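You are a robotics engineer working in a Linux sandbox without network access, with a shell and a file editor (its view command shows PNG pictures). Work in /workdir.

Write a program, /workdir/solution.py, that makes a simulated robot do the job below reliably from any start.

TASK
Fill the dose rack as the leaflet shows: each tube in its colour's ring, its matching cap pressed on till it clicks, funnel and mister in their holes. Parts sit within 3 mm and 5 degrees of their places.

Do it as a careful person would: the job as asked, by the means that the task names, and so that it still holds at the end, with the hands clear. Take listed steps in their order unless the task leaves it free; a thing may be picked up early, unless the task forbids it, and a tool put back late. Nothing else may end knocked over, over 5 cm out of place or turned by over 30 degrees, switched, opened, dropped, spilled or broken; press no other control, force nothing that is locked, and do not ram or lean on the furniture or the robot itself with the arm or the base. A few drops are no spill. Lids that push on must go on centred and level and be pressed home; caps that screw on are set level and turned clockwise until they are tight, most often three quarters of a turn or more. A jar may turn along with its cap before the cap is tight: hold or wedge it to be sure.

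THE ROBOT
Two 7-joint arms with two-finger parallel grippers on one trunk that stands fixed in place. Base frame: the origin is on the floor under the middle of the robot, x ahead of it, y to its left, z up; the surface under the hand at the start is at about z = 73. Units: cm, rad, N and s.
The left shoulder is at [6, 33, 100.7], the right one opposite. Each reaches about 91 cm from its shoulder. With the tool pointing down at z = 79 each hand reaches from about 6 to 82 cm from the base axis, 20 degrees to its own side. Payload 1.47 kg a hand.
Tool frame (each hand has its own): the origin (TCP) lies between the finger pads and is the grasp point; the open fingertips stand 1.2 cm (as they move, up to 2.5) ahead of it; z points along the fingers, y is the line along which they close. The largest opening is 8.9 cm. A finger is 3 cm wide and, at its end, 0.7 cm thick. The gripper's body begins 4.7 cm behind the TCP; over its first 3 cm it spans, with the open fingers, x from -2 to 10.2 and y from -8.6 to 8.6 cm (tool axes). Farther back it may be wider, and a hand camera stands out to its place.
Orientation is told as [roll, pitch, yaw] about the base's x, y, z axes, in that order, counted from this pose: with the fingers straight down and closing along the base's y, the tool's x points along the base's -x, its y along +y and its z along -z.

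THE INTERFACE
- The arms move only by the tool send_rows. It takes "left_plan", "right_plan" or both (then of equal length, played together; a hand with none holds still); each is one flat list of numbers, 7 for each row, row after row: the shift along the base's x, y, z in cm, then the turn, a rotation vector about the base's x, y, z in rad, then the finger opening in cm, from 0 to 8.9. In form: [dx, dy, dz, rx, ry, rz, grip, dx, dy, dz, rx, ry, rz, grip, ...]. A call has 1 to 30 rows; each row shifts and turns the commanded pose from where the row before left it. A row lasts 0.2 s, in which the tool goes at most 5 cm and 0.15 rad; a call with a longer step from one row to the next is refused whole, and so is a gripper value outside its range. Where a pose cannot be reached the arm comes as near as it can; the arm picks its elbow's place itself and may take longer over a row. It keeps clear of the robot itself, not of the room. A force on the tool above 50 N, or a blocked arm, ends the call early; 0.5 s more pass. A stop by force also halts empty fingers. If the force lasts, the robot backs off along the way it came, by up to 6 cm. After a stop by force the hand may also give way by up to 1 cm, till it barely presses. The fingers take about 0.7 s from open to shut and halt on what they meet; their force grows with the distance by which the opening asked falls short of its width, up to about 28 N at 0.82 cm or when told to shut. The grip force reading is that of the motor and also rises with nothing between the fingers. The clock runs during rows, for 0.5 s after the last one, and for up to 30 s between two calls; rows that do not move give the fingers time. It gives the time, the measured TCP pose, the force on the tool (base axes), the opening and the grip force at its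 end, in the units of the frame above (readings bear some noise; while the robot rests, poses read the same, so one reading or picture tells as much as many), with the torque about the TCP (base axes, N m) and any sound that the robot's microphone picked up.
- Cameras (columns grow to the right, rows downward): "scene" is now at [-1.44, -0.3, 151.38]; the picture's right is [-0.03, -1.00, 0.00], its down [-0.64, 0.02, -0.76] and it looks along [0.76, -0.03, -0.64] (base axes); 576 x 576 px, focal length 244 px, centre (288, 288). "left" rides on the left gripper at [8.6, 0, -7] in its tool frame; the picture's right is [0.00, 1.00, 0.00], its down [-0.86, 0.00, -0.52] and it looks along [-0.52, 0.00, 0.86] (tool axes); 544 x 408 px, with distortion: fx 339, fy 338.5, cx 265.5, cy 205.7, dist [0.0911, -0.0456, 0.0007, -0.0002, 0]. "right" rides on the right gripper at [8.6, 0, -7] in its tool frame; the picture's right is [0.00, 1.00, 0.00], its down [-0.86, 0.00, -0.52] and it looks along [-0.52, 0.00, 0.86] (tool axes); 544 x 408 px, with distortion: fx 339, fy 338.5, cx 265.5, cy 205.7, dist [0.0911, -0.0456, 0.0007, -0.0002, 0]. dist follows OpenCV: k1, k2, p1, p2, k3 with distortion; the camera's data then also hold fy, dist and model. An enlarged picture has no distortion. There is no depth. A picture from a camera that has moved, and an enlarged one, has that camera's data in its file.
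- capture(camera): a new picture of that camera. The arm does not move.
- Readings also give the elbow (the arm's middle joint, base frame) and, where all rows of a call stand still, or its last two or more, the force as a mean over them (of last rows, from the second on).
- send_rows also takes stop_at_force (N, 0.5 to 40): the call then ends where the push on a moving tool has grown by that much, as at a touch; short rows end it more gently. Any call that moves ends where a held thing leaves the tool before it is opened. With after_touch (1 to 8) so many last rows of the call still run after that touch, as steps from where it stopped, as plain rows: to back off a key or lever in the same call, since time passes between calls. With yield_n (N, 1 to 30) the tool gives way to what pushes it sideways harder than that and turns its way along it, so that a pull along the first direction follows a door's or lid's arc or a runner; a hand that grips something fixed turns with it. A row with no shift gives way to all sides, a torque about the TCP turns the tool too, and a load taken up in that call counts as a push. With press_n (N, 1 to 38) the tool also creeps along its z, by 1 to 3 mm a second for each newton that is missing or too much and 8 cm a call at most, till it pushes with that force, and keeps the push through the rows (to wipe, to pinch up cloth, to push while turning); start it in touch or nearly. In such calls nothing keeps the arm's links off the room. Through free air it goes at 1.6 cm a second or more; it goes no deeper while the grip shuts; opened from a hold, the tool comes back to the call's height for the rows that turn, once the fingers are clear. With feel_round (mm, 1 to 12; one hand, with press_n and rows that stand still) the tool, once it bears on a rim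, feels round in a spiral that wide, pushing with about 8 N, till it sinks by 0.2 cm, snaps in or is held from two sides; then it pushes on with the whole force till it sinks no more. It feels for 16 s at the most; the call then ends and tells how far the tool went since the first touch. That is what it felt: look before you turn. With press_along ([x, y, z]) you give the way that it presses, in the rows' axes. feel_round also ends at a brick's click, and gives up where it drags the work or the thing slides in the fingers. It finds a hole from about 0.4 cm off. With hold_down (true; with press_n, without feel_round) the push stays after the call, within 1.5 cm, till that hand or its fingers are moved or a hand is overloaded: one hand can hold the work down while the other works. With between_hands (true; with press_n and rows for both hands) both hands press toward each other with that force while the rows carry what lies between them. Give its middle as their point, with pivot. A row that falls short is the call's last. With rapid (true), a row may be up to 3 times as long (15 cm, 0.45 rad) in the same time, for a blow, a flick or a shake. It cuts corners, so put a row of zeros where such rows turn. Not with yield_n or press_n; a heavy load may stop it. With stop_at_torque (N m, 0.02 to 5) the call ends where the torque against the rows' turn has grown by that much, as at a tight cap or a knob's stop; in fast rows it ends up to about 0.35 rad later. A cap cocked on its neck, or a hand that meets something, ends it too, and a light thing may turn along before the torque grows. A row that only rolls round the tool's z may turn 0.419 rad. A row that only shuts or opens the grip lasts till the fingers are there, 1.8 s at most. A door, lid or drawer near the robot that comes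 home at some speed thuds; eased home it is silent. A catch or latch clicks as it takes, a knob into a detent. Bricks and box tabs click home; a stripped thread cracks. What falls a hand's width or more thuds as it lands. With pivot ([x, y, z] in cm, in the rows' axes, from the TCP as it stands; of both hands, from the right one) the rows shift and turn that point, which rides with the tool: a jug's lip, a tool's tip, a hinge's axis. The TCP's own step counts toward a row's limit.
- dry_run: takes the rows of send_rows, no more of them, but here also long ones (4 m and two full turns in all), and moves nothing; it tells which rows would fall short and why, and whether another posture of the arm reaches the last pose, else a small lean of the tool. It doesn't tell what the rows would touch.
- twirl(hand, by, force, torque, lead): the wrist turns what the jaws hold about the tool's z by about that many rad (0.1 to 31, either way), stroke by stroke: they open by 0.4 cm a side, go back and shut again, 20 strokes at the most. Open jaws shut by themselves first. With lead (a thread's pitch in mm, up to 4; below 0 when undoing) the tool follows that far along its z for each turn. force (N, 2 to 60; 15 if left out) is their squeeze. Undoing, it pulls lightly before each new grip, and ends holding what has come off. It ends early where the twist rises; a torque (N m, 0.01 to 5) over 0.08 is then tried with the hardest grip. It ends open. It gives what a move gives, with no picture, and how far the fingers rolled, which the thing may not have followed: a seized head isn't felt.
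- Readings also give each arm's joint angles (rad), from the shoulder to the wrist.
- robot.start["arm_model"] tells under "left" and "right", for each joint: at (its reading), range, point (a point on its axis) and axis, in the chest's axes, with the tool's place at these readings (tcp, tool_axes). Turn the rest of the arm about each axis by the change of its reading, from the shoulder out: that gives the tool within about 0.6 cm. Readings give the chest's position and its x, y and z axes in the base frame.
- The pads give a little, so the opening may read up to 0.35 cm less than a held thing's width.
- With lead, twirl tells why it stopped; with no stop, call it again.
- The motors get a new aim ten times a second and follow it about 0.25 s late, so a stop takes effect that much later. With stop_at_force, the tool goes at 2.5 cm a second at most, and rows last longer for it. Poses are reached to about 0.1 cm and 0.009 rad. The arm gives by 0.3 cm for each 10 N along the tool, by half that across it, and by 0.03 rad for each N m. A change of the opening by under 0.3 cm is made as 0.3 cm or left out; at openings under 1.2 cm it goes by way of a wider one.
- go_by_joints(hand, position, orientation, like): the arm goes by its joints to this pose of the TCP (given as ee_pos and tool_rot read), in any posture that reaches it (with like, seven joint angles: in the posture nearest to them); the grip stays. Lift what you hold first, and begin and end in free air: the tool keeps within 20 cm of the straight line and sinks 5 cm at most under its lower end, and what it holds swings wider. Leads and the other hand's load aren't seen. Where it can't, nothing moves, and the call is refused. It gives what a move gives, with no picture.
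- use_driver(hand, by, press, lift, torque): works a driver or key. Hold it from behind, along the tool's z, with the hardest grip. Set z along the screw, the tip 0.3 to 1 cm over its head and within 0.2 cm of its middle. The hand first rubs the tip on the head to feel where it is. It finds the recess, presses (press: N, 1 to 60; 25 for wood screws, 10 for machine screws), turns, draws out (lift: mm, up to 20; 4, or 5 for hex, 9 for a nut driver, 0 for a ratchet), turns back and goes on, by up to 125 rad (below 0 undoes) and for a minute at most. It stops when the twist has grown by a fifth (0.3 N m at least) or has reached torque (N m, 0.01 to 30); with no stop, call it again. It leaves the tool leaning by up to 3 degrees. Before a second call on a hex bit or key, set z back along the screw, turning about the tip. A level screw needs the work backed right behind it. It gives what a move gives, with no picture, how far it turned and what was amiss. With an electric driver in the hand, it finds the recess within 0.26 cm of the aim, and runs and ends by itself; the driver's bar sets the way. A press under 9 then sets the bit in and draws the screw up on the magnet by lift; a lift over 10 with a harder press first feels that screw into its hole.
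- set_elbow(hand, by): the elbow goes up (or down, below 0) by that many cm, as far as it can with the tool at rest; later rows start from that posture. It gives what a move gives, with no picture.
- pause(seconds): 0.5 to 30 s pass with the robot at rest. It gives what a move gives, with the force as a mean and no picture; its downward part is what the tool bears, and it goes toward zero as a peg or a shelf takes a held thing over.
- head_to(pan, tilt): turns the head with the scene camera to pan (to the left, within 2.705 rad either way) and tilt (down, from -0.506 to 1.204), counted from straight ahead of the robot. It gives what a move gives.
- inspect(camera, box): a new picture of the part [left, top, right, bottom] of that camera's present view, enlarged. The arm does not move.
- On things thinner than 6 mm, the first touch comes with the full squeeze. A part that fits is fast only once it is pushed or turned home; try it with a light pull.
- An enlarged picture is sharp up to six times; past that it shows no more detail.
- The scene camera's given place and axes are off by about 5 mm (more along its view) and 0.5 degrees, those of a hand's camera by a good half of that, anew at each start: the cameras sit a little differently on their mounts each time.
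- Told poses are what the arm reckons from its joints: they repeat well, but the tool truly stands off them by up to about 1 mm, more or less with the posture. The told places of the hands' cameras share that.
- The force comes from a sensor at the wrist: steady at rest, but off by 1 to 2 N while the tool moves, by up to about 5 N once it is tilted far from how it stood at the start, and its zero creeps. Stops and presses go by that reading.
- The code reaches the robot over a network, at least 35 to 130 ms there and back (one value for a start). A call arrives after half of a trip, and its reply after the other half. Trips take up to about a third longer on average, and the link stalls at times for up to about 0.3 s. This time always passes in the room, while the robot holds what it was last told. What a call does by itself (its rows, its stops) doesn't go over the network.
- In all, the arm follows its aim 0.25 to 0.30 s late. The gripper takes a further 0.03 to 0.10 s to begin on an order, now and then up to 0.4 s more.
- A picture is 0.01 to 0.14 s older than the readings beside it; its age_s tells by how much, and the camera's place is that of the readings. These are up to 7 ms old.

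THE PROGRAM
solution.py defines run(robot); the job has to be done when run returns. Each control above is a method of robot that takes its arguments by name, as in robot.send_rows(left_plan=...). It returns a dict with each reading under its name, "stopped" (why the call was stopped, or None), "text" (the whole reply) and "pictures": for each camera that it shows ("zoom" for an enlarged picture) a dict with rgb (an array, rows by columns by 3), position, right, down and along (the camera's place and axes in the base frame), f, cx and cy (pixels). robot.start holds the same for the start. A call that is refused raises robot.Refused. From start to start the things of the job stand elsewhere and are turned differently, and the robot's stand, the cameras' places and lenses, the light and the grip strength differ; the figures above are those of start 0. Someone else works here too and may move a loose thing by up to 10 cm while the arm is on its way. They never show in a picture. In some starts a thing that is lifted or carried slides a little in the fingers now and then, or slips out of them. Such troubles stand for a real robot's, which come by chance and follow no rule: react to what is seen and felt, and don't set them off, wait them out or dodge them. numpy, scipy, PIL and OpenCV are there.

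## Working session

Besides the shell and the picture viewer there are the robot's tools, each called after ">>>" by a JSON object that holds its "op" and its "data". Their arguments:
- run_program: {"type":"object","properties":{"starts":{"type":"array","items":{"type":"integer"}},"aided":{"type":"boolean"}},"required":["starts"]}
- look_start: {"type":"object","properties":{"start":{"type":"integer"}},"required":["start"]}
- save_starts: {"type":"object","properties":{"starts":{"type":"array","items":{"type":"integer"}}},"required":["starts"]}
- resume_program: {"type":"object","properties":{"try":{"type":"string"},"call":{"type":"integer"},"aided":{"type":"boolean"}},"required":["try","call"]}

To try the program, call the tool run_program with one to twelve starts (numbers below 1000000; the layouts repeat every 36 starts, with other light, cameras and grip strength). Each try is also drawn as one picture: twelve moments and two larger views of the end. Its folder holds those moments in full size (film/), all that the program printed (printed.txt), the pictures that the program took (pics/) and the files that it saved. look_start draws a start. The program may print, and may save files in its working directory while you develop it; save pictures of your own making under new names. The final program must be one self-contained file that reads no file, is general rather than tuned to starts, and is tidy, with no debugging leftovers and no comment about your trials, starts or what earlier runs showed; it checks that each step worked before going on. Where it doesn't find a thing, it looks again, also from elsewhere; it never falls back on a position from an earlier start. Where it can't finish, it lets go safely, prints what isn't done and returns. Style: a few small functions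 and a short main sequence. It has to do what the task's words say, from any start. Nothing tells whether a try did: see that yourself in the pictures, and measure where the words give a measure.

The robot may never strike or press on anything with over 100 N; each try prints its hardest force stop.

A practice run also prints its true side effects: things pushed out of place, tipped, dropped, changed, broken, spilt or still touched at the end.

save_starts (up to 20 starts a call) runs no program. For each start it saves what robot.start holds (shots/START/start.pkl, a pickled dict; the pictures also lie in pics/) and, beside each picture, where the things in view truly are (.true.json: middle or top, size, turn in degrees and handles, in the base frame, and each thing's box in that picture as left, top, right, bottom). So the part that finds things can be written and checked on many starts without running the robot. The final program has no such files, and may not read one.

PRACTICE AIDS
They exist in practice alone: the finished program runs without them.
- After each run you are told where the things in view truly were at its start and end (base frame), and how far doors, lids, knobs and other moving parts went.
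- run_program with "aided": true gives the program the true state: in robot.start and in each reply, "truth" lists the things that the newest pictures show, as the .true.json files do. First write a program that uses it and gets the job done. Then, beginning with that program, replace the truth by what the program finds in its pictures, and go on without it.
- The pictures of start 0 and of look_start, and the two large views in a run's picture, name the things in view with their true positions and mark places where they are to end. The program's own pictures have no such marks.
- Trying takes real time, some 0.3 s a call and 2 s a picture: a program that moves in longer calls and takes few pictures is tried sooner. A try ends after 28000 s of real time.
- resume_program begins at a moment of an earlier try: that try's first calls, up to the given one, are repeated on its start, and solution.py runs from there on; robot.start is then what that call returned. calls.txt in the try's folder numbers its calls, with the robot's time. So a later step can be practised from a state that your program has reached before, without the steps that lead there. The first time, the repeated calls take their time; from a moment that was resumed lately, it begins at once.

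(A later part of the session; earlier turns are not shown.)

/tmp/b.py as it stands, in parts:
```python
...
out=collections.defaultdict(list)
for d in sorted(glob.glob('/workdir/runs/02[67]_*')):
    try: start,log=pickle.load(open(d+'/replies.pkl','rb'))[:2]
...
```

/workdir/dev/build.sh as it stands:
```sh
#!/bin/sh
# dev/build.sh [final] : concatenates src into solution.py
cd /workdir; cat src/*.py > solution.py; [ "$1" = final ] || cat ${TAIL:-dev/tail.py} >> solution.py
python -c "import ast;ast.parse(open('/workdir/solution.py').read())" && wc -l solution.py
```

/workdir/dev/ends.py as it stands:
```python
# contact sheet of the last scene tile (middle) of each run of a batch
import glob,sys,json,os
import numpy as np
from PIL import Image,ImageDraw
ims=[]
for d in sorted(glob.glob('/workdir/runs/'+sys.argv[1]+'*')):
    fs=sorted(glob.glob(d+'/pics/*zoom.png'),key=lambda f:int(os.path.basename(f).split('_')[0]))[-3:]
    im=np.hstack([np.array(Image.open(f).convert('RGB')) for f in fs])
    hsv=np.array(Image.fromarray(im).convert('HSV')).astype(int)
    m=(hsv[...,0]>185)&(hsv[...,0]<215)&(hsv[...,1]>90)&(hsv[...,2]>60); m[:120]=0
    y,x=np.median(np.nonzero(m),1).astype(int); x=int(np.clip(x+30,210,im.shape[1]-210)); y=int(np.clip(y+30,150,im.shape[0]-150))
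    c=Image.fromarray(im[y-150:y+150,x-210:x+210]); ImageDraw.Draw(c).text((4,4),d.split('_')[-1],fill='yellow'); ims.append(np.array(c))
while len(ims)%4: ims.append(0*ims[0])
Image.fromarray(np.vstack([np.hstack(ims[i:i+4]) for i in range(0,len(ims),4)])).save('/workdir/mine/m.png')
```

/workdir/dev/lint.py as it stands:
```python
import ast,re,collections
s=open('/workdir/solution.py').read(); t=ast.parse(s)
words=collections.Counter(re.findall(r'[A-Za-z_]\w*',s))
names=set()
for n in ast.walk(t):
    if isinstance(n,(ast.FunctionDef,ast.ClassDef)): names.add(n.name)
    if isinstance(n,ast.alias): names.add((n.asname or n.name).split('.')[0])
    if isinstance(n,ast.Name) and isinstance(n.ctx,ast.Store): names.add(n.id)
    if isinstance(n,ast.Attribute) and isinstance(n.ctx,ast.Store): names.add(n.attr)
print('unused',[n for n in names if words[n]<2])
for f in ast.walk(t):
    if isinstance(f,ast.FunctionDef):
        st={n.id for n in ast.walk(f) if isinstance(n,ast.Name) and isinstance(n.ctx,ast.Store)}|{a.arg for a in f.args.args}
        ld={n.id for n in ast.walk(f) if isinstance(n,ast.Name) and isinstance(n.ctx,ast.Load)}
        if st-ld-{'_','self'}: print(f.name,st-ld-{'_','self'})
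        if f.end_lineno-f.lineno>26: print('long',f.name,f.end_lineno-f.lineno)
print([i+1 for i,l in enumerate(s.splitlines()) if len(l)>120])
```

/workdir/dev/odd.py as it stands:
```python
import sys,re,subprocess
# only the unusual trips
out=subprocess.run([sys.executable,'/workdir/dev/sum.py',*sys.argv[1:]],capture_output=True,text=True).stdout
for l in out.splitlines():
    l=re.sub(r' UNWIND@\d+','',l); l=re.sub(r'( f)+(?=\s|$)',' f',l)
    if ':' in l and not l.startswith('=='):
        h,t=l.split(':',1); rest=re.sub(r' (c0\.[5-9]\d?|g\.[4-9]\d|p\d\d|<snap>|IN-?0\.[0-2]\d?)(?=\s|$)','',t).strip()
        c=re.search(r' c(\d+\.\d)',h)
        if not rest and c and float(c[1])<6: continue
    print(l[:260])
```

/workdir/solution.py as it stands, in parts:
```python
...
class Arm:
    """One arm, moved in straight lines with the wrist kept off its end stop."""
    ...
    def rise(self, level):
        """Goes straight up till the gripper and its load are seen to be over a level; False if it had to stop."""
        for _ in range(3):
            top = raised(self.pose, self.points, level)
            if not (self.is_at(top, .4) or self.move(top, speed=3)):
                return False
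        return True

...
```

```bash
cd /workdir && cp solution.py mine/ok_031.py && python dev/odd.py 031; grep -c "pop" runs/031_*/log.txt | tr '\n' ' '; echo; sed -i 's/02\[67\]_\*/031_*/' /tmp/b.py; python /tmp/b.py; python dev/ends.py 031
```

```text
== 031_start1028
 cal [56.58  2.49 77.54] tilt0.2 az150 misfit 1.21  f
124 t254 white cap left c2.8 beta-0 [ 47.7 -21.8 74. ]: c0.98 g.72 g.74 p16 p27 <snap> IN-0.06 p3
146 t293 orange cap left c2.6 beta-0 [55.4 37.6 73.9]: c0.74 g.61 g.59 p16 <snap> IN-0.05 p3
167 t328 purple cap right c3.3 beta10 [44.3 26.3 73.5] tilt26.8 az178: c0.9 g.83 g.81 p16 p27 <snap> IN-0.15 p3
189 t370 green cap right c3.8 beta10 [ 48.6 -36.4 73.9]: c0.91 g.80 g.83 p16 p27 <snap> IN-0.08 p3
233 t446 blue tube right c7.9 beta105 [ 77.9 -22.2 74.8] tilt89.9 az0 stop [32.9 3.6 74.7] tilt90.0 az-60: c0.79 g.76 setdown
291 t561 red tube right c11.4 beta105 [ 78.2 -15.5 74.8] tilt89.9 az0 stop [32.9 3.6 74.7] tilt90.0 az-60: c0.83 g.93 setdown
334 t649 pink cap right c2.5 beta-0 [ 57.0 -25.2 74.0]: c0.89 g.71 g.73 p16 <snap> IN-0.08 p3
355 t684 blue cap right c2.5 beta-0 [40.5 19.7 72.9]: c0.6 FETCH-FAIL f
375 t721 blue cap right c2.5 beta-0 [40.7 14.0 72.9]: c0.64 g.64 g.63 p16 <snap> IN-0.08 p3
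396 t758 yellow cap left c3.4 beta10 [ 42.2 -27.9 72.9]: c0.91 g.82 g.79 p16 <snap> IN-0.06 p3
418 t796 red cap left c3.2 beta-10 [48.8 41.6 73.9]: c0.92 g.76 g.76 p16 <snap> IN-0.04 p3
443 t831 mister left c0.3 beta-107 [77.1 33.9 74.0] tilt90.0 az0 stop [77.1 35.4 74.0] tilt90.0 az0: c0.73 p6 f
465 t879 mister left c10.9 beta105 [77.1 35.2 74.0] tilt90.0 az1 stop [33.1 -3.2 74.0] tilt90.0 az60: c0.72 g.67 setdown
483 t919 mister left c7.4 beta-50 [33.1 -3.3 74.0] tilt90.0 az60 stop [35. 0. 73.]: c0.87 g.62 setdown
545 t1040 ('none', []):
end 545 1040 1509
== 031_start1030
 cal [53.11 13.94 77.04] tilt1.9 az-179 misfit 0.71  f
120 t238 white cap left c2.5 beta-0 [ 39.3 -13.4 72.8]: c0.98 g.83 g.79 p16 p27 <snap> IN-0.1 p3
142 t277 orange cap left c2.6 beta-0 [52.9 39.6 73.9]: c0.76 FETCH-FAIL f
162 t312 orange cap left c2.5 beta-0 [60.4 40.5 73.9]: c0.72 g.40 g.39 p16 <snap> IN-0.09 p3
183 t348 purple cap left c3.0 beta-0 [51.1 30.9 73.9]: c0.85 g.80 g.74 p16 p27 <snap> IN-0.05 p3
206 t388 green cap right c2.5 beta-0 [ 56.6 -13.9 73.9]: c0.72 g.82 g.83 p16 p27 <snap> IN-0.03 p3
310 t567 pink cap right c2.9 beta-20 [ 56.7 -21.5 73.9]: c0.95 g.79 g.77 p16 p27 <snap> IN-0.09 p3
333 t611 blue cap right c4.8 beta-10 [43.9 33.7 73.5 ] tilt24.6 az178: c0.71 g.70 g.68 p16 <snap> IN-0.13 p3
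357 t662 yellow cap left c2.6 beta-0 [ 42.4 -19.1 72.9 ]: c0.97 g.36 g.32 p16 p27 <snap> IN-0.07 p3
379 t701 red cap left c4.7 beta-20 [42.8 43.9 72.9]: c0.9 g.75 g.76 p16 <snap> IN-0.03 p3
403 t735 mister left c0.9 beta-0 [62.3 36.0 73.9]: c0.73 g.39 g.40/SLID0.51 IN0.07
425 t768 funnel right c3.5 beta-10 [ 68.1 -30.5 73.9] stop [38. -9. 73.]: c0.9 g.92 setdown
443 t807 funnel left c0.7 beta-0 [38.0 -8.9 73. ]: c0.89 g.86 g.91 feel IN-0.32
463 t864 ('none', []):
end 463 864 1348
== 031_start1031
 cal [56.53  2.57 77.51] tilt0.1 az-138 misfit 0.9  f
120 t233 white cap left c3.0 beta10 [ 45.3 -25.2 73.9]: c0.97 g.83 g.86 p16 p27 <snap> IN-0.11 p3
143 t279 orange cap left c2.5 beta-0 [56.4 36.2 73.9]: c0.76 g.71 g.69 p16 <snap> IN-0.14 p3
164 t315 purple cap left c2.7 beta-0 [51.5 42.9 73.9]: c0.81 FETCH-FAIL f
184 t347 purple cap left c2.6 beta-0 [53.6 33.8 73.9]: c0.75 g.76 g.80 p16 <snap> IN-0.1 p3
205 t381 green cap right c3.8 beta-10 [ 56.2 -35.8 73.9]: c0.67 g.75 g.75 p16 <snap> IN-0.1 p3
229 t419 pink tube left c0.1 beta-0 [72.4 25.3 74. ]: c0.92 g.72/SLID0.82 g.79 IN0.06
309 t552 pink cap right c3.2 beta-10 [ 48.3 -36.2 73.9]: c0.87 g.81 g.74 p16 <snap> IN-0.06 p3
331 t586 blue cap right c4.0 beta-0 [43.6 32.3 73.4] tilt20.6 az177: c0.7 g.73 g.66 p16 p27 <snap> IN-0.11 p3
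354 t633 yellow cap left c2.6 beta-0 [ 49.2 -18.9 73.9]: c0.85 g.73 g.78 p16 p27 <snap> IN-0.08 p3
376 t674 red cap right c2.7 beta-0 [45.0 17.0 74. ]: c0.79 g.78 g.78 p16 p27 <snap> IN-0.11 p3
425 t760 funnel right c0.7 beta-0 [ 64.0 -37.4 73.9]: c0.92 g.92 g.95 feel IN-0.11
444 t801 ('none', []):
end 444 801 1237
== 031_start1032
 cal [ 46.89 -23.32  77.07] tilt2.0 az175 misfit 0.41  f f(blue tube 0.46) f
120 t237 white cap right c2.6 beta-0 [ 52.5 -44.7 74.0]: c0.99 g.66 g.67 p16 p27 <snap> IN-0.02 p3
142 t274 orange cap left c2.6 beta-0 [55.6 3.8 74.0]: c0.79 g.65 g.64 p16 p27 <snap> IN-0.11 p3
164 t312 purple cap left c3.1 beta-0 [46.8 18.5 74.0]: c0.94 g.50 g.44 p16 <snap> IN-0.08 p3
185 t346 green cap right c4.5 beta-10 [ 51.5 -35.6 74.0]: c0.76 g.83 g.77 p16 p27 <snap> IN-0.07 p3
290 t508 pink cap right c5.0 beta-10 [ 43.4 -42.3 73.1] tilt6.1 az-165: c0.88 g.76 g.75 p16 p27 <snap> IN-0.05 p3
312 t544 blue cap right c3.4 beta-10 [42.2 5.9 73.0]: c0.57 g.66 g.62 p16 p27 <snap> IN-0.05 p3
334 t579 yellow cap right c5.0 beta-20 [ 41.6 -36.1 73.0]: c0.93 g.79 g.79 p16 p27 <snap> IN-0.02 p3
356 t615 red cap left c2.6 beta-0 [55.1 28.9 74.0]: c0.91 g.79 g.75 p16 <snap> IN-0.04 p3
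381 t656 mister right c2.8 beta-30 [63.7 21.4 74.0]: c0.79 g.59 g.52 feel IN-0.02
422 t724 ('none', []):
end 422 724 1180
== 031_start1033
 cal [56.53  2.47 77.46] tilt0.0 az107 misfit 0.59  f
123 t237 white cap right c3.0 beta-0 [ 49.2 -26.5 73.9]: c0.95 g.78 g.78/SLID0.84 p16 p27 <snap> IN-0.13 p3
145 t276 orange cap left c2.6 beta-0 [55.4 31.7 73.9]: c0.62 g.65 g.64 p16 p27 <snap> IN-0.11 p3
167 t313 purple cap right c3.2 beta10 [46.0 24.3 73.9]: c0.8 g.77 g.74 p16 p27 <snap> IN-0.1 p3
190 t354 green cap left c2.7 beta-0 [ 49.5 -19.9 73.9]: c0.66 g.68 g.69 p16 p27 <snap> IN-0.16 p3
275 t498 blue tube right c2.1 beta-107 [ 77.8 -13.7 74.7] tilt90.0 az5 stop [ 77.9 -15.2 74.7] tilt90.0 az5: c0.85 p6 f
297 t546 blue tube right c0.6 beta-113 [ 78.1 -15.3 74.7] tilt90.0 az5 stop [ 78.3 -16.8 74.7] tilt90.0 az5: c0.83 p6 f
318 t595 blue tube right c10.7 beta105 [ 78.2 -16.6 74.7] tilt90.0 az6 stop [32.9 3.6 74.7] tilt90.0 az-60: c0.77 g.83 setdown
336 t636 blue tube right c6.5 beta-40 [32.8 3.6 74.7] tilt90.0 az-60: c0.67 g.71 g.39/SLID0.46 IN0.07
361 t688 pink cap left c2.5 beta-0 [ 41.1 -18.4 72.9]: c0.87 g.67 g.69 p16 p27 <snap> IN-0.04 p3
383 t728 blue cap left c3.3 beta-0 [49.6 39.0 73.9]: c0.72 g.62 g.62 p16 <snap> IN-0.01 p3
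404 t762 yellow cap right c2.9 beta-0 [ 50.5 -33.1 73.9]: c0.91 g.75 g.76 p16 <snap> IN-0.05 p3
425 t796 red cap left c2.8 beta-0 [56.6 23.9 73.9]: c0.89 g.61 g.60 p16 p27 <snap> IN-0.03 p3
450 t832 mister left c0.9 beta-0 [65.6 34.7 73.9]: c0.6 g.38 g.39 IN0.04
490 t904 ('none', []):
end 490 904 1479
== 031_start1034
 cal [56.47  2.55 77.49] tilt0.1 az40 misfit 0.66  f
121 t233 white cap right c3.2 beta-0 [ 47.9 -25.7 73.9]: c0.98 TOUCHED@125 FETCH-FAIL GONE scene ['white cap'] f
139 t265 white cap right c2.7 beta-0 [ 50.7 -22.9 74. ]: c0.87 g.73 g.78 p16 <snap> IN-0.06 p3
160 t300 orange cap left c2.5 beta-0 [55.1 41.5 73.9]: c0.73 g.68 g.67 p16 p27 <snap> IN-0.1 p3
182 t337 purple cap right c4.2 beta-0 [44.3 18.6 73.0] tilt5.6 az104: c0.17! FETCH-FAIL f
199 t367 purple cap right c3.0 beta10 [43.7 18.5 73.9]: c0.94 <thud> STOP@206(the held thing left the tool; the commanded pose is now the ) TRAVELFAIL@206 setdown f
221 t408 green cap left c2.5 beta-0 [ 40.2 -22.9 73. ]: c0.89 g.64 g.73 p16 <snap> IN-0.07 p3
243 t450 purple cap right c11.4 beta-130 [37.9 15.4 75.0] tilt179.9 az-159 stop [35.5 0.8 75.5] tilt90.0 az-120: c0.8 g.89 setdown
263 t493 purple cap left c7.8 beta50 [35.5 0.9 74.9] tilt90.0 az-120 stop [35. 0. 73.]: c0.9 g.84 setdown
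282 t539 purple cap left c3.0 beta-0 [35.0 -0.0 73. ]: c0.78 g.71 g.74 p16 <snap> IN-0.04 p3
306 t574 pink tube right c1.3 beta-20 [73.6 -0.0 74.0]: c0.93 g.76 g.76 feel IN0.03 p3
328 t634 blue tube right c0.9 beta10 [ 72.8 -16.3 73.9]: c0.9 g.75 g.59/SLID0.71 IN0.04
388 t732 pink cap right c2.5 beta-0 [ 55.6 -23.6 73.9]: c0.86 STOP@394(the held thing left the tool; the commanded pose is now the ) TRAVELFAIL@394 setdown f
409 t766 pink cap right c3.2 beta-10 [ 55.4 -23.5 73.9]: c0.97 g.86 g.84 p16 p27 <snap> IN-0.12 p3
431 t806 blue cap left c2.7 beta-0 [51.7 25.5 73.9]: c0.9 g.65 g.65 p16 p27 <snap> IN-0.04 p3
454 t848 yellow cap right c2.9 beta-0 [ 53.3 -32.4 74.0]: c0.9 g.83 g.79 p16 p27 <snap> IN0.0 p3
476 t883 red cap left c4.0 beta-10 [42.4 34.8 72.9]: c0.91 FETCH-FAIL
484 t891 red cap right c6.1 beta-20 [42.5 34.9 72.9]: c0.94 g.80 g.77 p16 <snap> IN-0.05 p3
553 t1024 ('none', []):
end 553 1024 1532
== 031_start1035
 cal [56.72  0.28 77.5 ] tilt0.1 az100 misfit 0.51  f f(mister 3 0.17) f f(mister 3 0.17) f
124 t252 green tube left c7.7 beta115 [83.1 35.9 74.7] tilt89.9 az3 stop [ 32.8 -11.1 74.7] tilt90.0 az30: c0.81 g.91 setdown
168 t343 white cap left c6.2 beta10 [ 48.7 -24.7 72.8] tilt4.7 az-168: c0.95 g.77 g.74 p16 p27 <snap> IN-0.02 p3
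190 t387 orange cap left c3.4 beta-10 [47.3 32.2 72.9]: c0.95 FETCH-FAIL
198 t396 orange cap left c5.4 beta-10 [47.4 32.3 72.9]: c0.93 g.76 g.80 p16 p27 <snap> IN-0.12 p3
220 t436 purple cap right c2.6 beta-0 [46.6 21.4 73. ]: c0.8 g.79 g.80 p16 p27 <snap> IN-0.16 p3
243 t479 green cap right c2.5 beta-0 [ 56.0 -26.7 73.9]: c0.78 g.81 g.80 p16 p27 <snap> IN-0.11 p3
348 t654 pink cap right c3.4 beta-10 [ 47.7 -31.4 73. ]: c0.92 g.78 g.77 p16 <snap> IN-0.04 p3
369 t687 blue cap left c2.5 beta-0 [54.8 43.6 73.9]: c0.86 g.71 g.75 p16 p27 <snap> IN-0.2 p3
391 t725 yellow cap right c2.9 beta-0 [ 56.8 -35.1 74.0]: c0.82 g.75 g.80 p16 p27 <snap> IN-0.34 p3
413 t763 red cap left c2.9 beta-0 [54.3 20.7 73.9]: c0.89 FETCH-FAIL f
433 t798 red cap left c2.8 beta-0 [61.1 18.7 73.9]: c0.91 g.80 g.77 p16 p27 <snap> IN-0.6 p3
480 t872 funnel right c7.1 beta-90 [ 73.3 -39.9 74.2] tilt72.6 az-67 stop [35.1 -6.6 74.2] tilt72.5 az-60: c0.83 g.84 setdown
519 t954 ('none', []):
end 519 954 1510
== 031_start1036
 cal [59.58  0.81 77.58] tilt0.2 az164 misfit 1.59  f
59 t131 orange tube right c0.5 beta10 [72.8 -4.1 74.0]: c0.78 g.72 g.71 p10 INSERT-FAIL0.47 p3 g.58/SLID0.73 STRAYED@78 g.72 g.71 IN0.01
94 t192 purple tube right c8.5 beta115 [ 83.0 -12.2 74.8] tilt89.9 az1 stop [40.1 -3.6 74.7] tilt90.0 az120: c0.82 g.90 setdown
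112 t234 purple tube right c4.1 beta-40 [40.1 -3.6 74.7] tilt90.0 az120: c0.79 STOP@118(the held thing left the tool; the commanded pose is now the ) TRAVELFAIL@118 setdown f
176 t346 white cap right c2.5 beta-0 [ 56.1 -30.7 74.1]: c0.97 g.89 g.86 p16 <snap> IN-0.09 p3
197 t384 orange cap left c3.4 beta-20 [49.1 22.1 73.3] tilt10.0 az101: c0.92 g.76 g.77 p16 p27 <snap> IN-0.12 p3
219 t421 purple cap left c3.3 beta-10 [46.6 32.7 72.9 ]: c0.92 g.81 g.82 p16 p27 <snap> IN-0.07 p3
241 t458 green cap left c4.0 beta10 [ 48.1 -20.3 73. ]: c0.74 g.74 g.73 p16 p27 <snap> IN-0.08 p3
285 t532 blue tube right c8.1 beta115 [ 83.7 -19.7 74.8] tilt89.9 az2 stop [40.1 -3.6 74.7] tilt90.0 az120: c0.75 g.85 setdown
366 t686 pink cap right c2.5 beta-0 [ 58.6 -20.6 74.1]: c0.85 g.73 g.71 p16 p27 <snap> IN-0.08 p3
388 t721 blue cap left c2.9 beta-0 [54.0 39.4 73.9]: c0.91 g.61 g.65 p16 p27 <snap> IN-0.09 p3
410 t757 yellow cap right c4.7 beta-20 [ 48.2 -26.9 72.8] tilt1.3 az8: c0.9 g.83 g.82 p16 p27 <snap> IN-0.08 p3
432 t795 red cap left c2.6 beta-0 [55.2 28.8 73.9]: c0.92 g.78 g.73 p16 <snap> IN-0.08 p3
456 t829 mister left c9.7 beta90 [68.8 50.4 74.0] tilt90.1 az87 stop [36.1 -3.2 74.0] tilt90.0 az60: c0.81 g.67 setdown
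474 t868 mister left c7.0 beta-50 [36.1 -3.1 74.0] tilt90.0 az60 stop [38. 0. 73.]: c0.87 g.54 setdown
494 t914 mister right c1.0 beta-0 [37.9 0. 73. ]: c0.81 g.46 g.38 IN0.1
536 t987 ('none', []):
end 536 987 1499
== 031_start1037
 cal [ 61.5  -12.59  77.52] tilt0.1 az110 misfit 0.44  f f(green cap 0.25) f f(green cap 0.25) f
146 t276 white cap right c2.5 beta-0 [ 61.1 -43.8 74.0]: c0.96 g.77 g.79 p16 <snap> IN-0.04 p3
167 t311 orange cap right c2.8 beta-0 [57.8 12.3 73.8]: c0.75 g.66 g.72 p16 p27 <snap> IN-0.12 p3
190 t353 purple cap right c2.5 beta-0 [44.5 5.1 72.9]: c0.83 g.77 g.80 p16 p27 <snap> IN-0.1 p3
213 t394 green cap right c6.2 beta-20 [ 49.2 -48.6 73.7 ] tilt24.8 az176: c0.89 g.70 g.67 p16 p27 <snap> IN-0.05 p3
321 t582 pink cap right c3.3 beta-10 [ 47.6 -34.0 73.0]: c0.92 g.77 g.75 p16 p27 <snap> IN-0.08 p3
343 t617 blue cap right c2.5 beta-0 [45.7 11.6 72.8]: c0.53 g.66 g.65 p16 p27 <snap> IN-0.19 p3
365 t654 yellow cap right c4.8 beta-20 [ 48.9 -42.2 73.5] tilt18.3 az-179: c0.93 g.78 g.81 p16 <snap> IN-0.13 p3
386 t689 red cap left c2.5 beta-0 [59.0 26.9 73.8]: c0.9 g.72 g.66 p16 <snap> IN-0.14 p3
451 t802 ('none', []):
end 451 802 1289
== 031_start1038
 cal [56.51  2.56 77.51] tilt0.0 az30 misfit 0.74  f
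119 t231 white cap right c2.9 beta-0 [ 50.8 -33.7 73.9]: c0.96 g.78 g.79 p16 <snap> IN-0.06 p3
140 t264 orange cap left c2.8 beta-0 [50.8 28.2 73.9]: c0.71 g.34 g.37 p16 p27 <snap> IN-0.09 p3
162 t303 purple cap right c2.9 beta-0 [40.6 16.6 73. ]: c0.85 g.78 g.80 p16 p27 <snap> IN-0.15 p3
184 t341 green cap left c2.5 beta-0 [ 41.0 -18.7 72.9]: c0.86 g.71 g.65 p16 p27 <snap> IN-0.05 p3
267 t475 red tube right c0.9 beta10 [ 69.2 -13.4 73.9]: c0.89 g.76/SLID0.85 g.84 NOSEAT g.86 g.85 IN0.02
296 t515 pink cap left c3.8 beta10 [ 41.4 -31.6 72.9]: c0.87 g.80 g.80 p16 p27 <snap> IN0.09 p3
319 t556 blue cap right c4.1 beta10 [40.1 34.2 72.9]: c0.59 g.74 g.76 p16 p27 <snap> IN-0.05 p3
341 t595 yellow cap right c2.9 beta-0 [ 53.0 -18.4 73.9]: c0.86 g.77 g.82 p16 p27 <snap> IN-0.03 p3
363 t630 red cap left c3.4 beta-10 [47.8 36.9 73.9]: c0.94 g.77 g.73 p16 <snap> IN-0.07 p3
410 t704 funnel right c0.7 beta-0 [ 59.6 -38.2 73.9]: c0.89 g.91 g.92 feel IN-0.14
429 t738 ('none', []):
end 429 738 1200
== 031_start1039
 cal [60.86 -3.72 77.05] tilt2.0 az177 misfit 0.87  f f(funnel 3 0.44) f f(funnel 3 0.44) f
148 t320 white cap left c4.9 beta10 [ 54.3 -30.4 73.7] tilt27.6 az-179: c0.98 g.83 g.83 p16 p27 <snap> IN-0.02 p3
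171 t366 orange cap left c2.7 beta-0 [51.9 20.8 72.9]: c0.91 g.45 g.42 p16 <snap> IN-0.07 p3
192 t399 purple cap left c2.5 beta-0 [64.4 8.5 73.9]: c0.86 g.47 g.49 p16 <snap> IN-0.08 p3
213 t435 green cap right c2.5 beta-0 [ 65.2 -34.3 74.0]: c0.74 g.79 g.75 p16 p27 <snap> IN-0.06 p3
238 t471 pink tube right c3.2 beta-40 [85. -7.1 74.0]: c0.85 g.51/SLID0.57 g.49 feel IN-0.0
322 t629 pink cap right c2.9 beta-0 [ 50.4 -38.4 73.0]: c0.87 g.76 g.74 p16 p27 <snap> IN-0.05 p3
344 t666 blue cap left c2.6 beta-0 [62.6 34.2 73.9]: c0.81 g.68 g.72 p16 p27 <snap> IN-0.04 p3
366 t702 yellow cap right c2.8 beta-0 [ 63.9 -46.2 74.0]: c0.85 g.46 g.47 p16 <snap> IN-0.06 p3
387 t736 red cap left c3.3 beta-10 [52.7 13.4 72.9 ]: c0.94 g.81 g.77 p16 <snap> IN-0.07 p3
411 t770 mister left c6.4 beta-40 [86.9 24.2 73.9] stop [41. 16.5 73. ]: c0.8 g.47 setdown
429 t810 mister right c1.4 beta10 [41.0 16.5 73. ]: c0.83 g.31 g.42/SLID0.49 STRAYED@441 g.45 g.55 IN0.2
460 t858 funnel right c7.3 beta-50 [ 70.2 -51.8 74.3] tilt72.3 az-106 stop [41. 16.5 73. ]: c0.78 g.85 setdown
478 t897 funnel right c3.0 beta10 [41. 16.4 73. ]: c0.9 g.87 g.91 feel IN-0.03
498 t937 ('none', []):
end 498 937 1494
== 031_start1040
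 cal [61.49 -2.47 77.5 ] tilt0.1 az11 misfit 0.34  f
120 t229 white cap right c2.6 beta-0 [ 55.1 -38.3 74.0]: c0.91 g.78 g.83 p16 <snap> IN-0.15 p3
141 t262 orange cap right c3.1 beta-0 [45.7 24.0 72.9]: c0.88 g.65 g.65 p16 <snap> IN-0.09 p3
162 t297 purple cap left c2.5 beta-0 [61.3 37.9 73.9]: c0.84 g.41 g.44 p16 <snap> IN-0.03 p3
183 t332 green cap left c3.1 beta10 [ 50.4 -22.5 74.0]: c0.79 g.80 g.79 p16 p27 <snap> IN-0.05 p3
288 t501 pink cap right c2.5 beta-0 [ 61.7 -35.9 74.0]: c0.79 g.70 g.75 p16 <snap> IN-0.01 p3
309 t534 blue cap left c2.5 beta-0 [61.0 23.8 73.9]: c0.91 g.67 g.65 p16 <snap> IN-0.07 p3
330 t570 yellow cap right c3.6 beta-10 [ 44.4 -32.3 73.0]: c0.94 g.83 g.73 p16 <snap> IN-0.07 p3
351 t606 red cap left c3.4 beta-10 [46.0 31.0 72.9]: c0.96 g.83 g.79 p16 p27 <snap> IN-0.08 p3
416 t714 ('none', []):
end 416 714 1138
runs/031_start1028/log.txt:0 runs/031_start1030/log.txt:0 runs/031_start1031/log.txt:0 runs/031_start1032/log.txt:0 runs/031_start1033/log.txt:0 runs/031_start1034/log.txt:0 runs/031_start1035/log.txt:0 runs/031_start1036/log.txt:0 runs/031_start1037/log.txt:0 runs/031_start1038/log.txt:0 runs/031_start1039/log.txt:0 runs/031_start1040/log.txt:0 
() 23 dz pct [-0.04 -0.01  0.03  0.12  0.13] dxy max 0.13 ('start1033', 1)
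('grip', 'grip') 4 dz pct [-0.01 -0.    0.04  0.06  0.06] dxy max 0.08 ('start1035', 420)
('grip', 'move') 478 dz pct [-0.16 -0.09 -0.01  0.06  0.13] dxy max 0.23 ('start1034', 461)
('move',) 23 dz pct [-0.11 -0.09 -0.02  0.05  0.1 ] dxy max 0.13 ('start1038', 8)
('move', 'grip') 240 dz pct [-0.11 -0.07 -0.    0.07  0.13] dxy max 0.15 ('start1039', 177)
('move', 'move') 1435 dz pct [-0.38 -0.13 -0.    0.12  0.41] dxy max 0.24 ('start1040', 231)
('move', 'stop') 1 dz pct [0.04 0.04 0.04 0.04 0.04] dxy max 0.04 ('start1034', 126)
('press10', 'press3') 1 dz pct [-0.23 -0.23 -0.23 -0.23 -0.23] dxy max 0.09 ('start1036', 74)
('press3', 'grip') 97 dz pct [-0.33 -0.24  0.01  0.09  0.13] dxy max 0.36 ('start1035', 185)
('press3', 'move') 1 dz pct [0.05 0.05 0.05 0.05 0.05] dxy max 0.05 ('start1036', 76)
('press6', 'move') 3 dz pct [-0.02 -0.01  0.07  0.11  0.12] dxy max 0.05 ('start1033', 283)
('press8', 'grip') 6 dz pct [-0.38 -0.3  -0.02  0.02  0.03] dxy max 0.52 ('start1030', 459)
('short',) 1 dz pct [0.18 0.18 0.18 0.18 0.18] dxy max 0.14 ('start1028', 2)
('short', 'move') 1 dz pct [0.11 0.11 0.11 0.11 0.11] dxy max 0.05 ('start1028', 3)
('stop', 'grip') 132 dz pct [-0.06 -0.03  0.01  0.06  0.11] dxy max 0.13 ('start1034', 396)
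('stop', 'move') 1 dz pct [-0.02 -0.02 -0.02 -0.02 -0.02] dxy max 0.05 ('start1034', 127)
('stop', 'press6') 3 dz pct [-0.62 -0.62 -0.59 -0.45 -0.43] dxy max 0.17 ('start1033', 304)
```

View /workdir/mine/m.png

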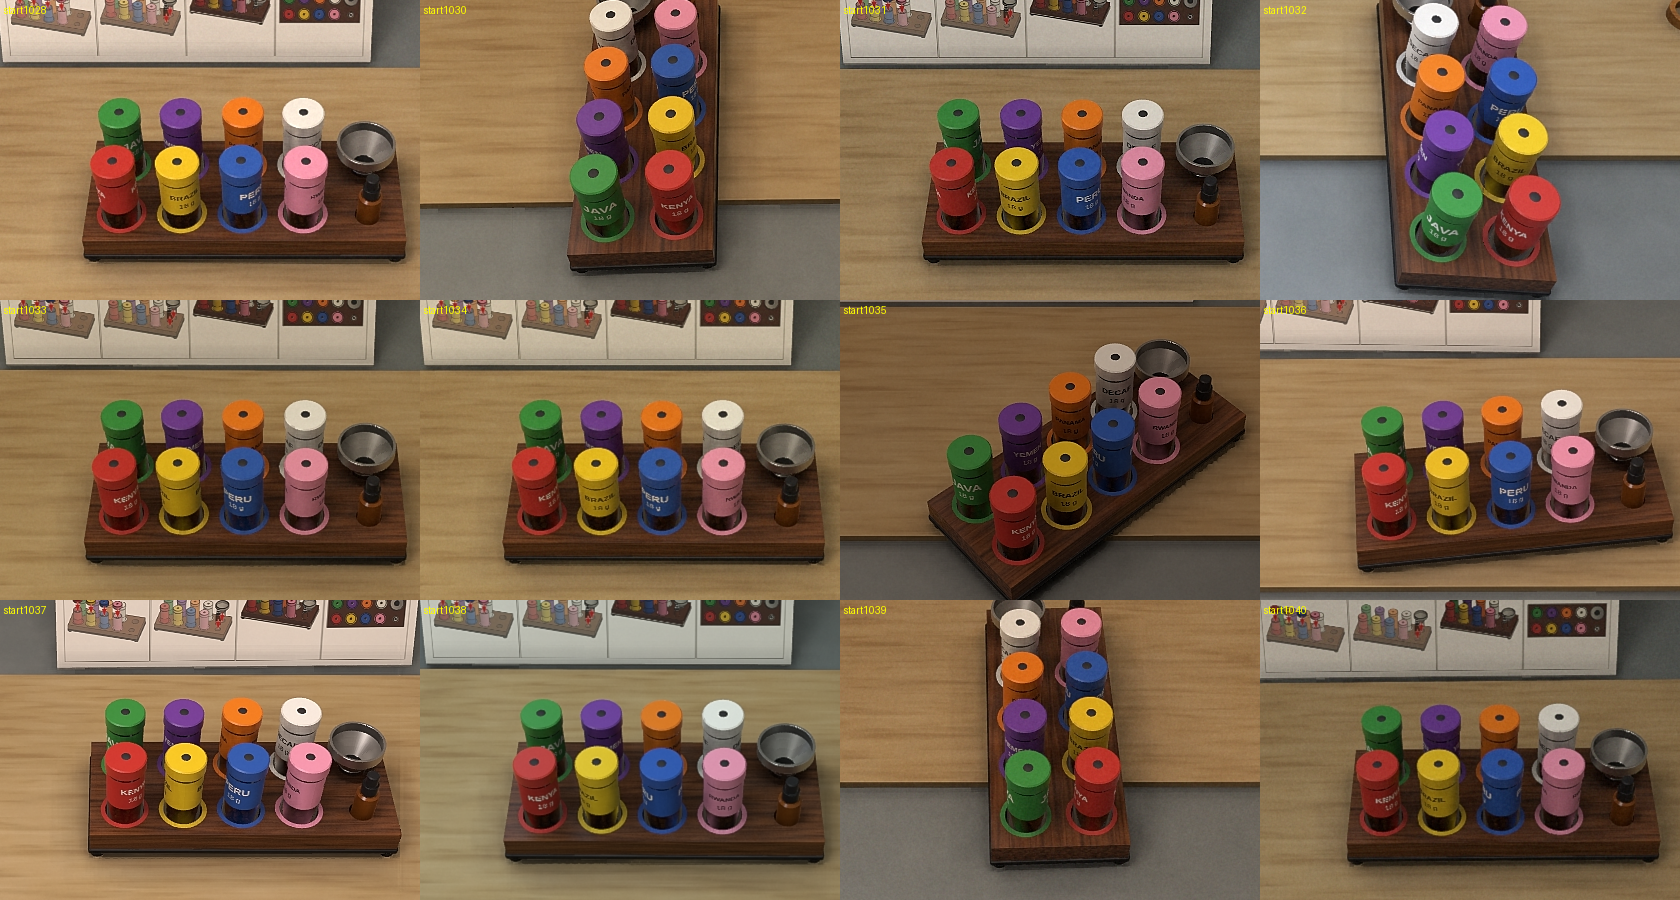

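```bash
cd /workdir && dev/build.sh final && python dev/lint.py; cp solution.py mine/final_032.py; grep -n "#" solution.py | cut -c1-170; grep -nE "open\(|pickle|truth|print\(|\bstart[0-9]|trial|debug" solution.py; awk 'length>120' solution.py | wc -l
```

```text
1671 solution.py
unused []
edges {'eye'}
skin {'eye'}
long calibrate 30
[]
27:GRIP_PITCHES = (10, 20, 30, 40, 50, 65, 75, 90, 105, 115, 130, 140, 150)    # degrees off a part's axis
30:# Each search: where the hands look, ahead of the mat's middle and to their side, and the matches it accepts.
37:MOST_MISFIT = 6    # pixels; beyond that the rack has moved between pictures
44:# The rack's frame lies in the middle of its top face, with x toward the back row.
50:# Hue, its tolerance, least and most saturation, least and most brightness (the table has 1).
65:# ---------------------------------------------------------------- geometry
139:# ---------------------------------------------------------------- shapes
140:# A shape offers its edges and its painted skin as seen from an eye. Edges run anticlockwise
141:# round their paint. Both come as points with weights and paints, for many poses at once.
309:# ---------------------------------------------------------------- vision
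336:        rgb = picture["rgb"] * np.interp(picture["rgb"], [243, 255], [1, 1.1])    # clipped channels are brighter
533:# ---------------------------------------------------------------- parts
540:    mark: float             # the height of the middle of that paint
541:    bands: list             # where it is gripped: a radius and two heights; the last one serves when it is upturned
542:    tilts: tuple            # of its axis, at rest
543:    slot: np.ndarray        # its place in the rack's frame
544:    sunk: float             # how far it goes into that place
549:    failures: list = field(default_factory=list)    # where it lay and how the tool stood, in trips that failed
604:# ---------------------------------------------------------------- arms
796:# ---------------------------------------------------------------- cameras
867:# ---------------------------------------------------------------- the bench
1099:# ---------------------------------------------------------------- planning
1205:    grip: np.ndarray        # the tool in the part's frame
1206:    take: np.ndarray        # the tool when it grips
1207:    leave: np.ndarray       # the tool when it lets go
1208:    stop: np.ndarray        # the part then; None if that is its place in the rack
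1209:    rolls: bool = False     # whether the fingertips only roll it along
1361:# ---------------------------------------------------------------- getting about and looking
1453:# ---------------------------------------------------------------- handling
1610:        press(trip, seat, 3)    # eases off, or the hand would spring forward once it lets go
1671:    print("Not done: " + ", ".join(names) if names else "The rack is filled.")
0
```

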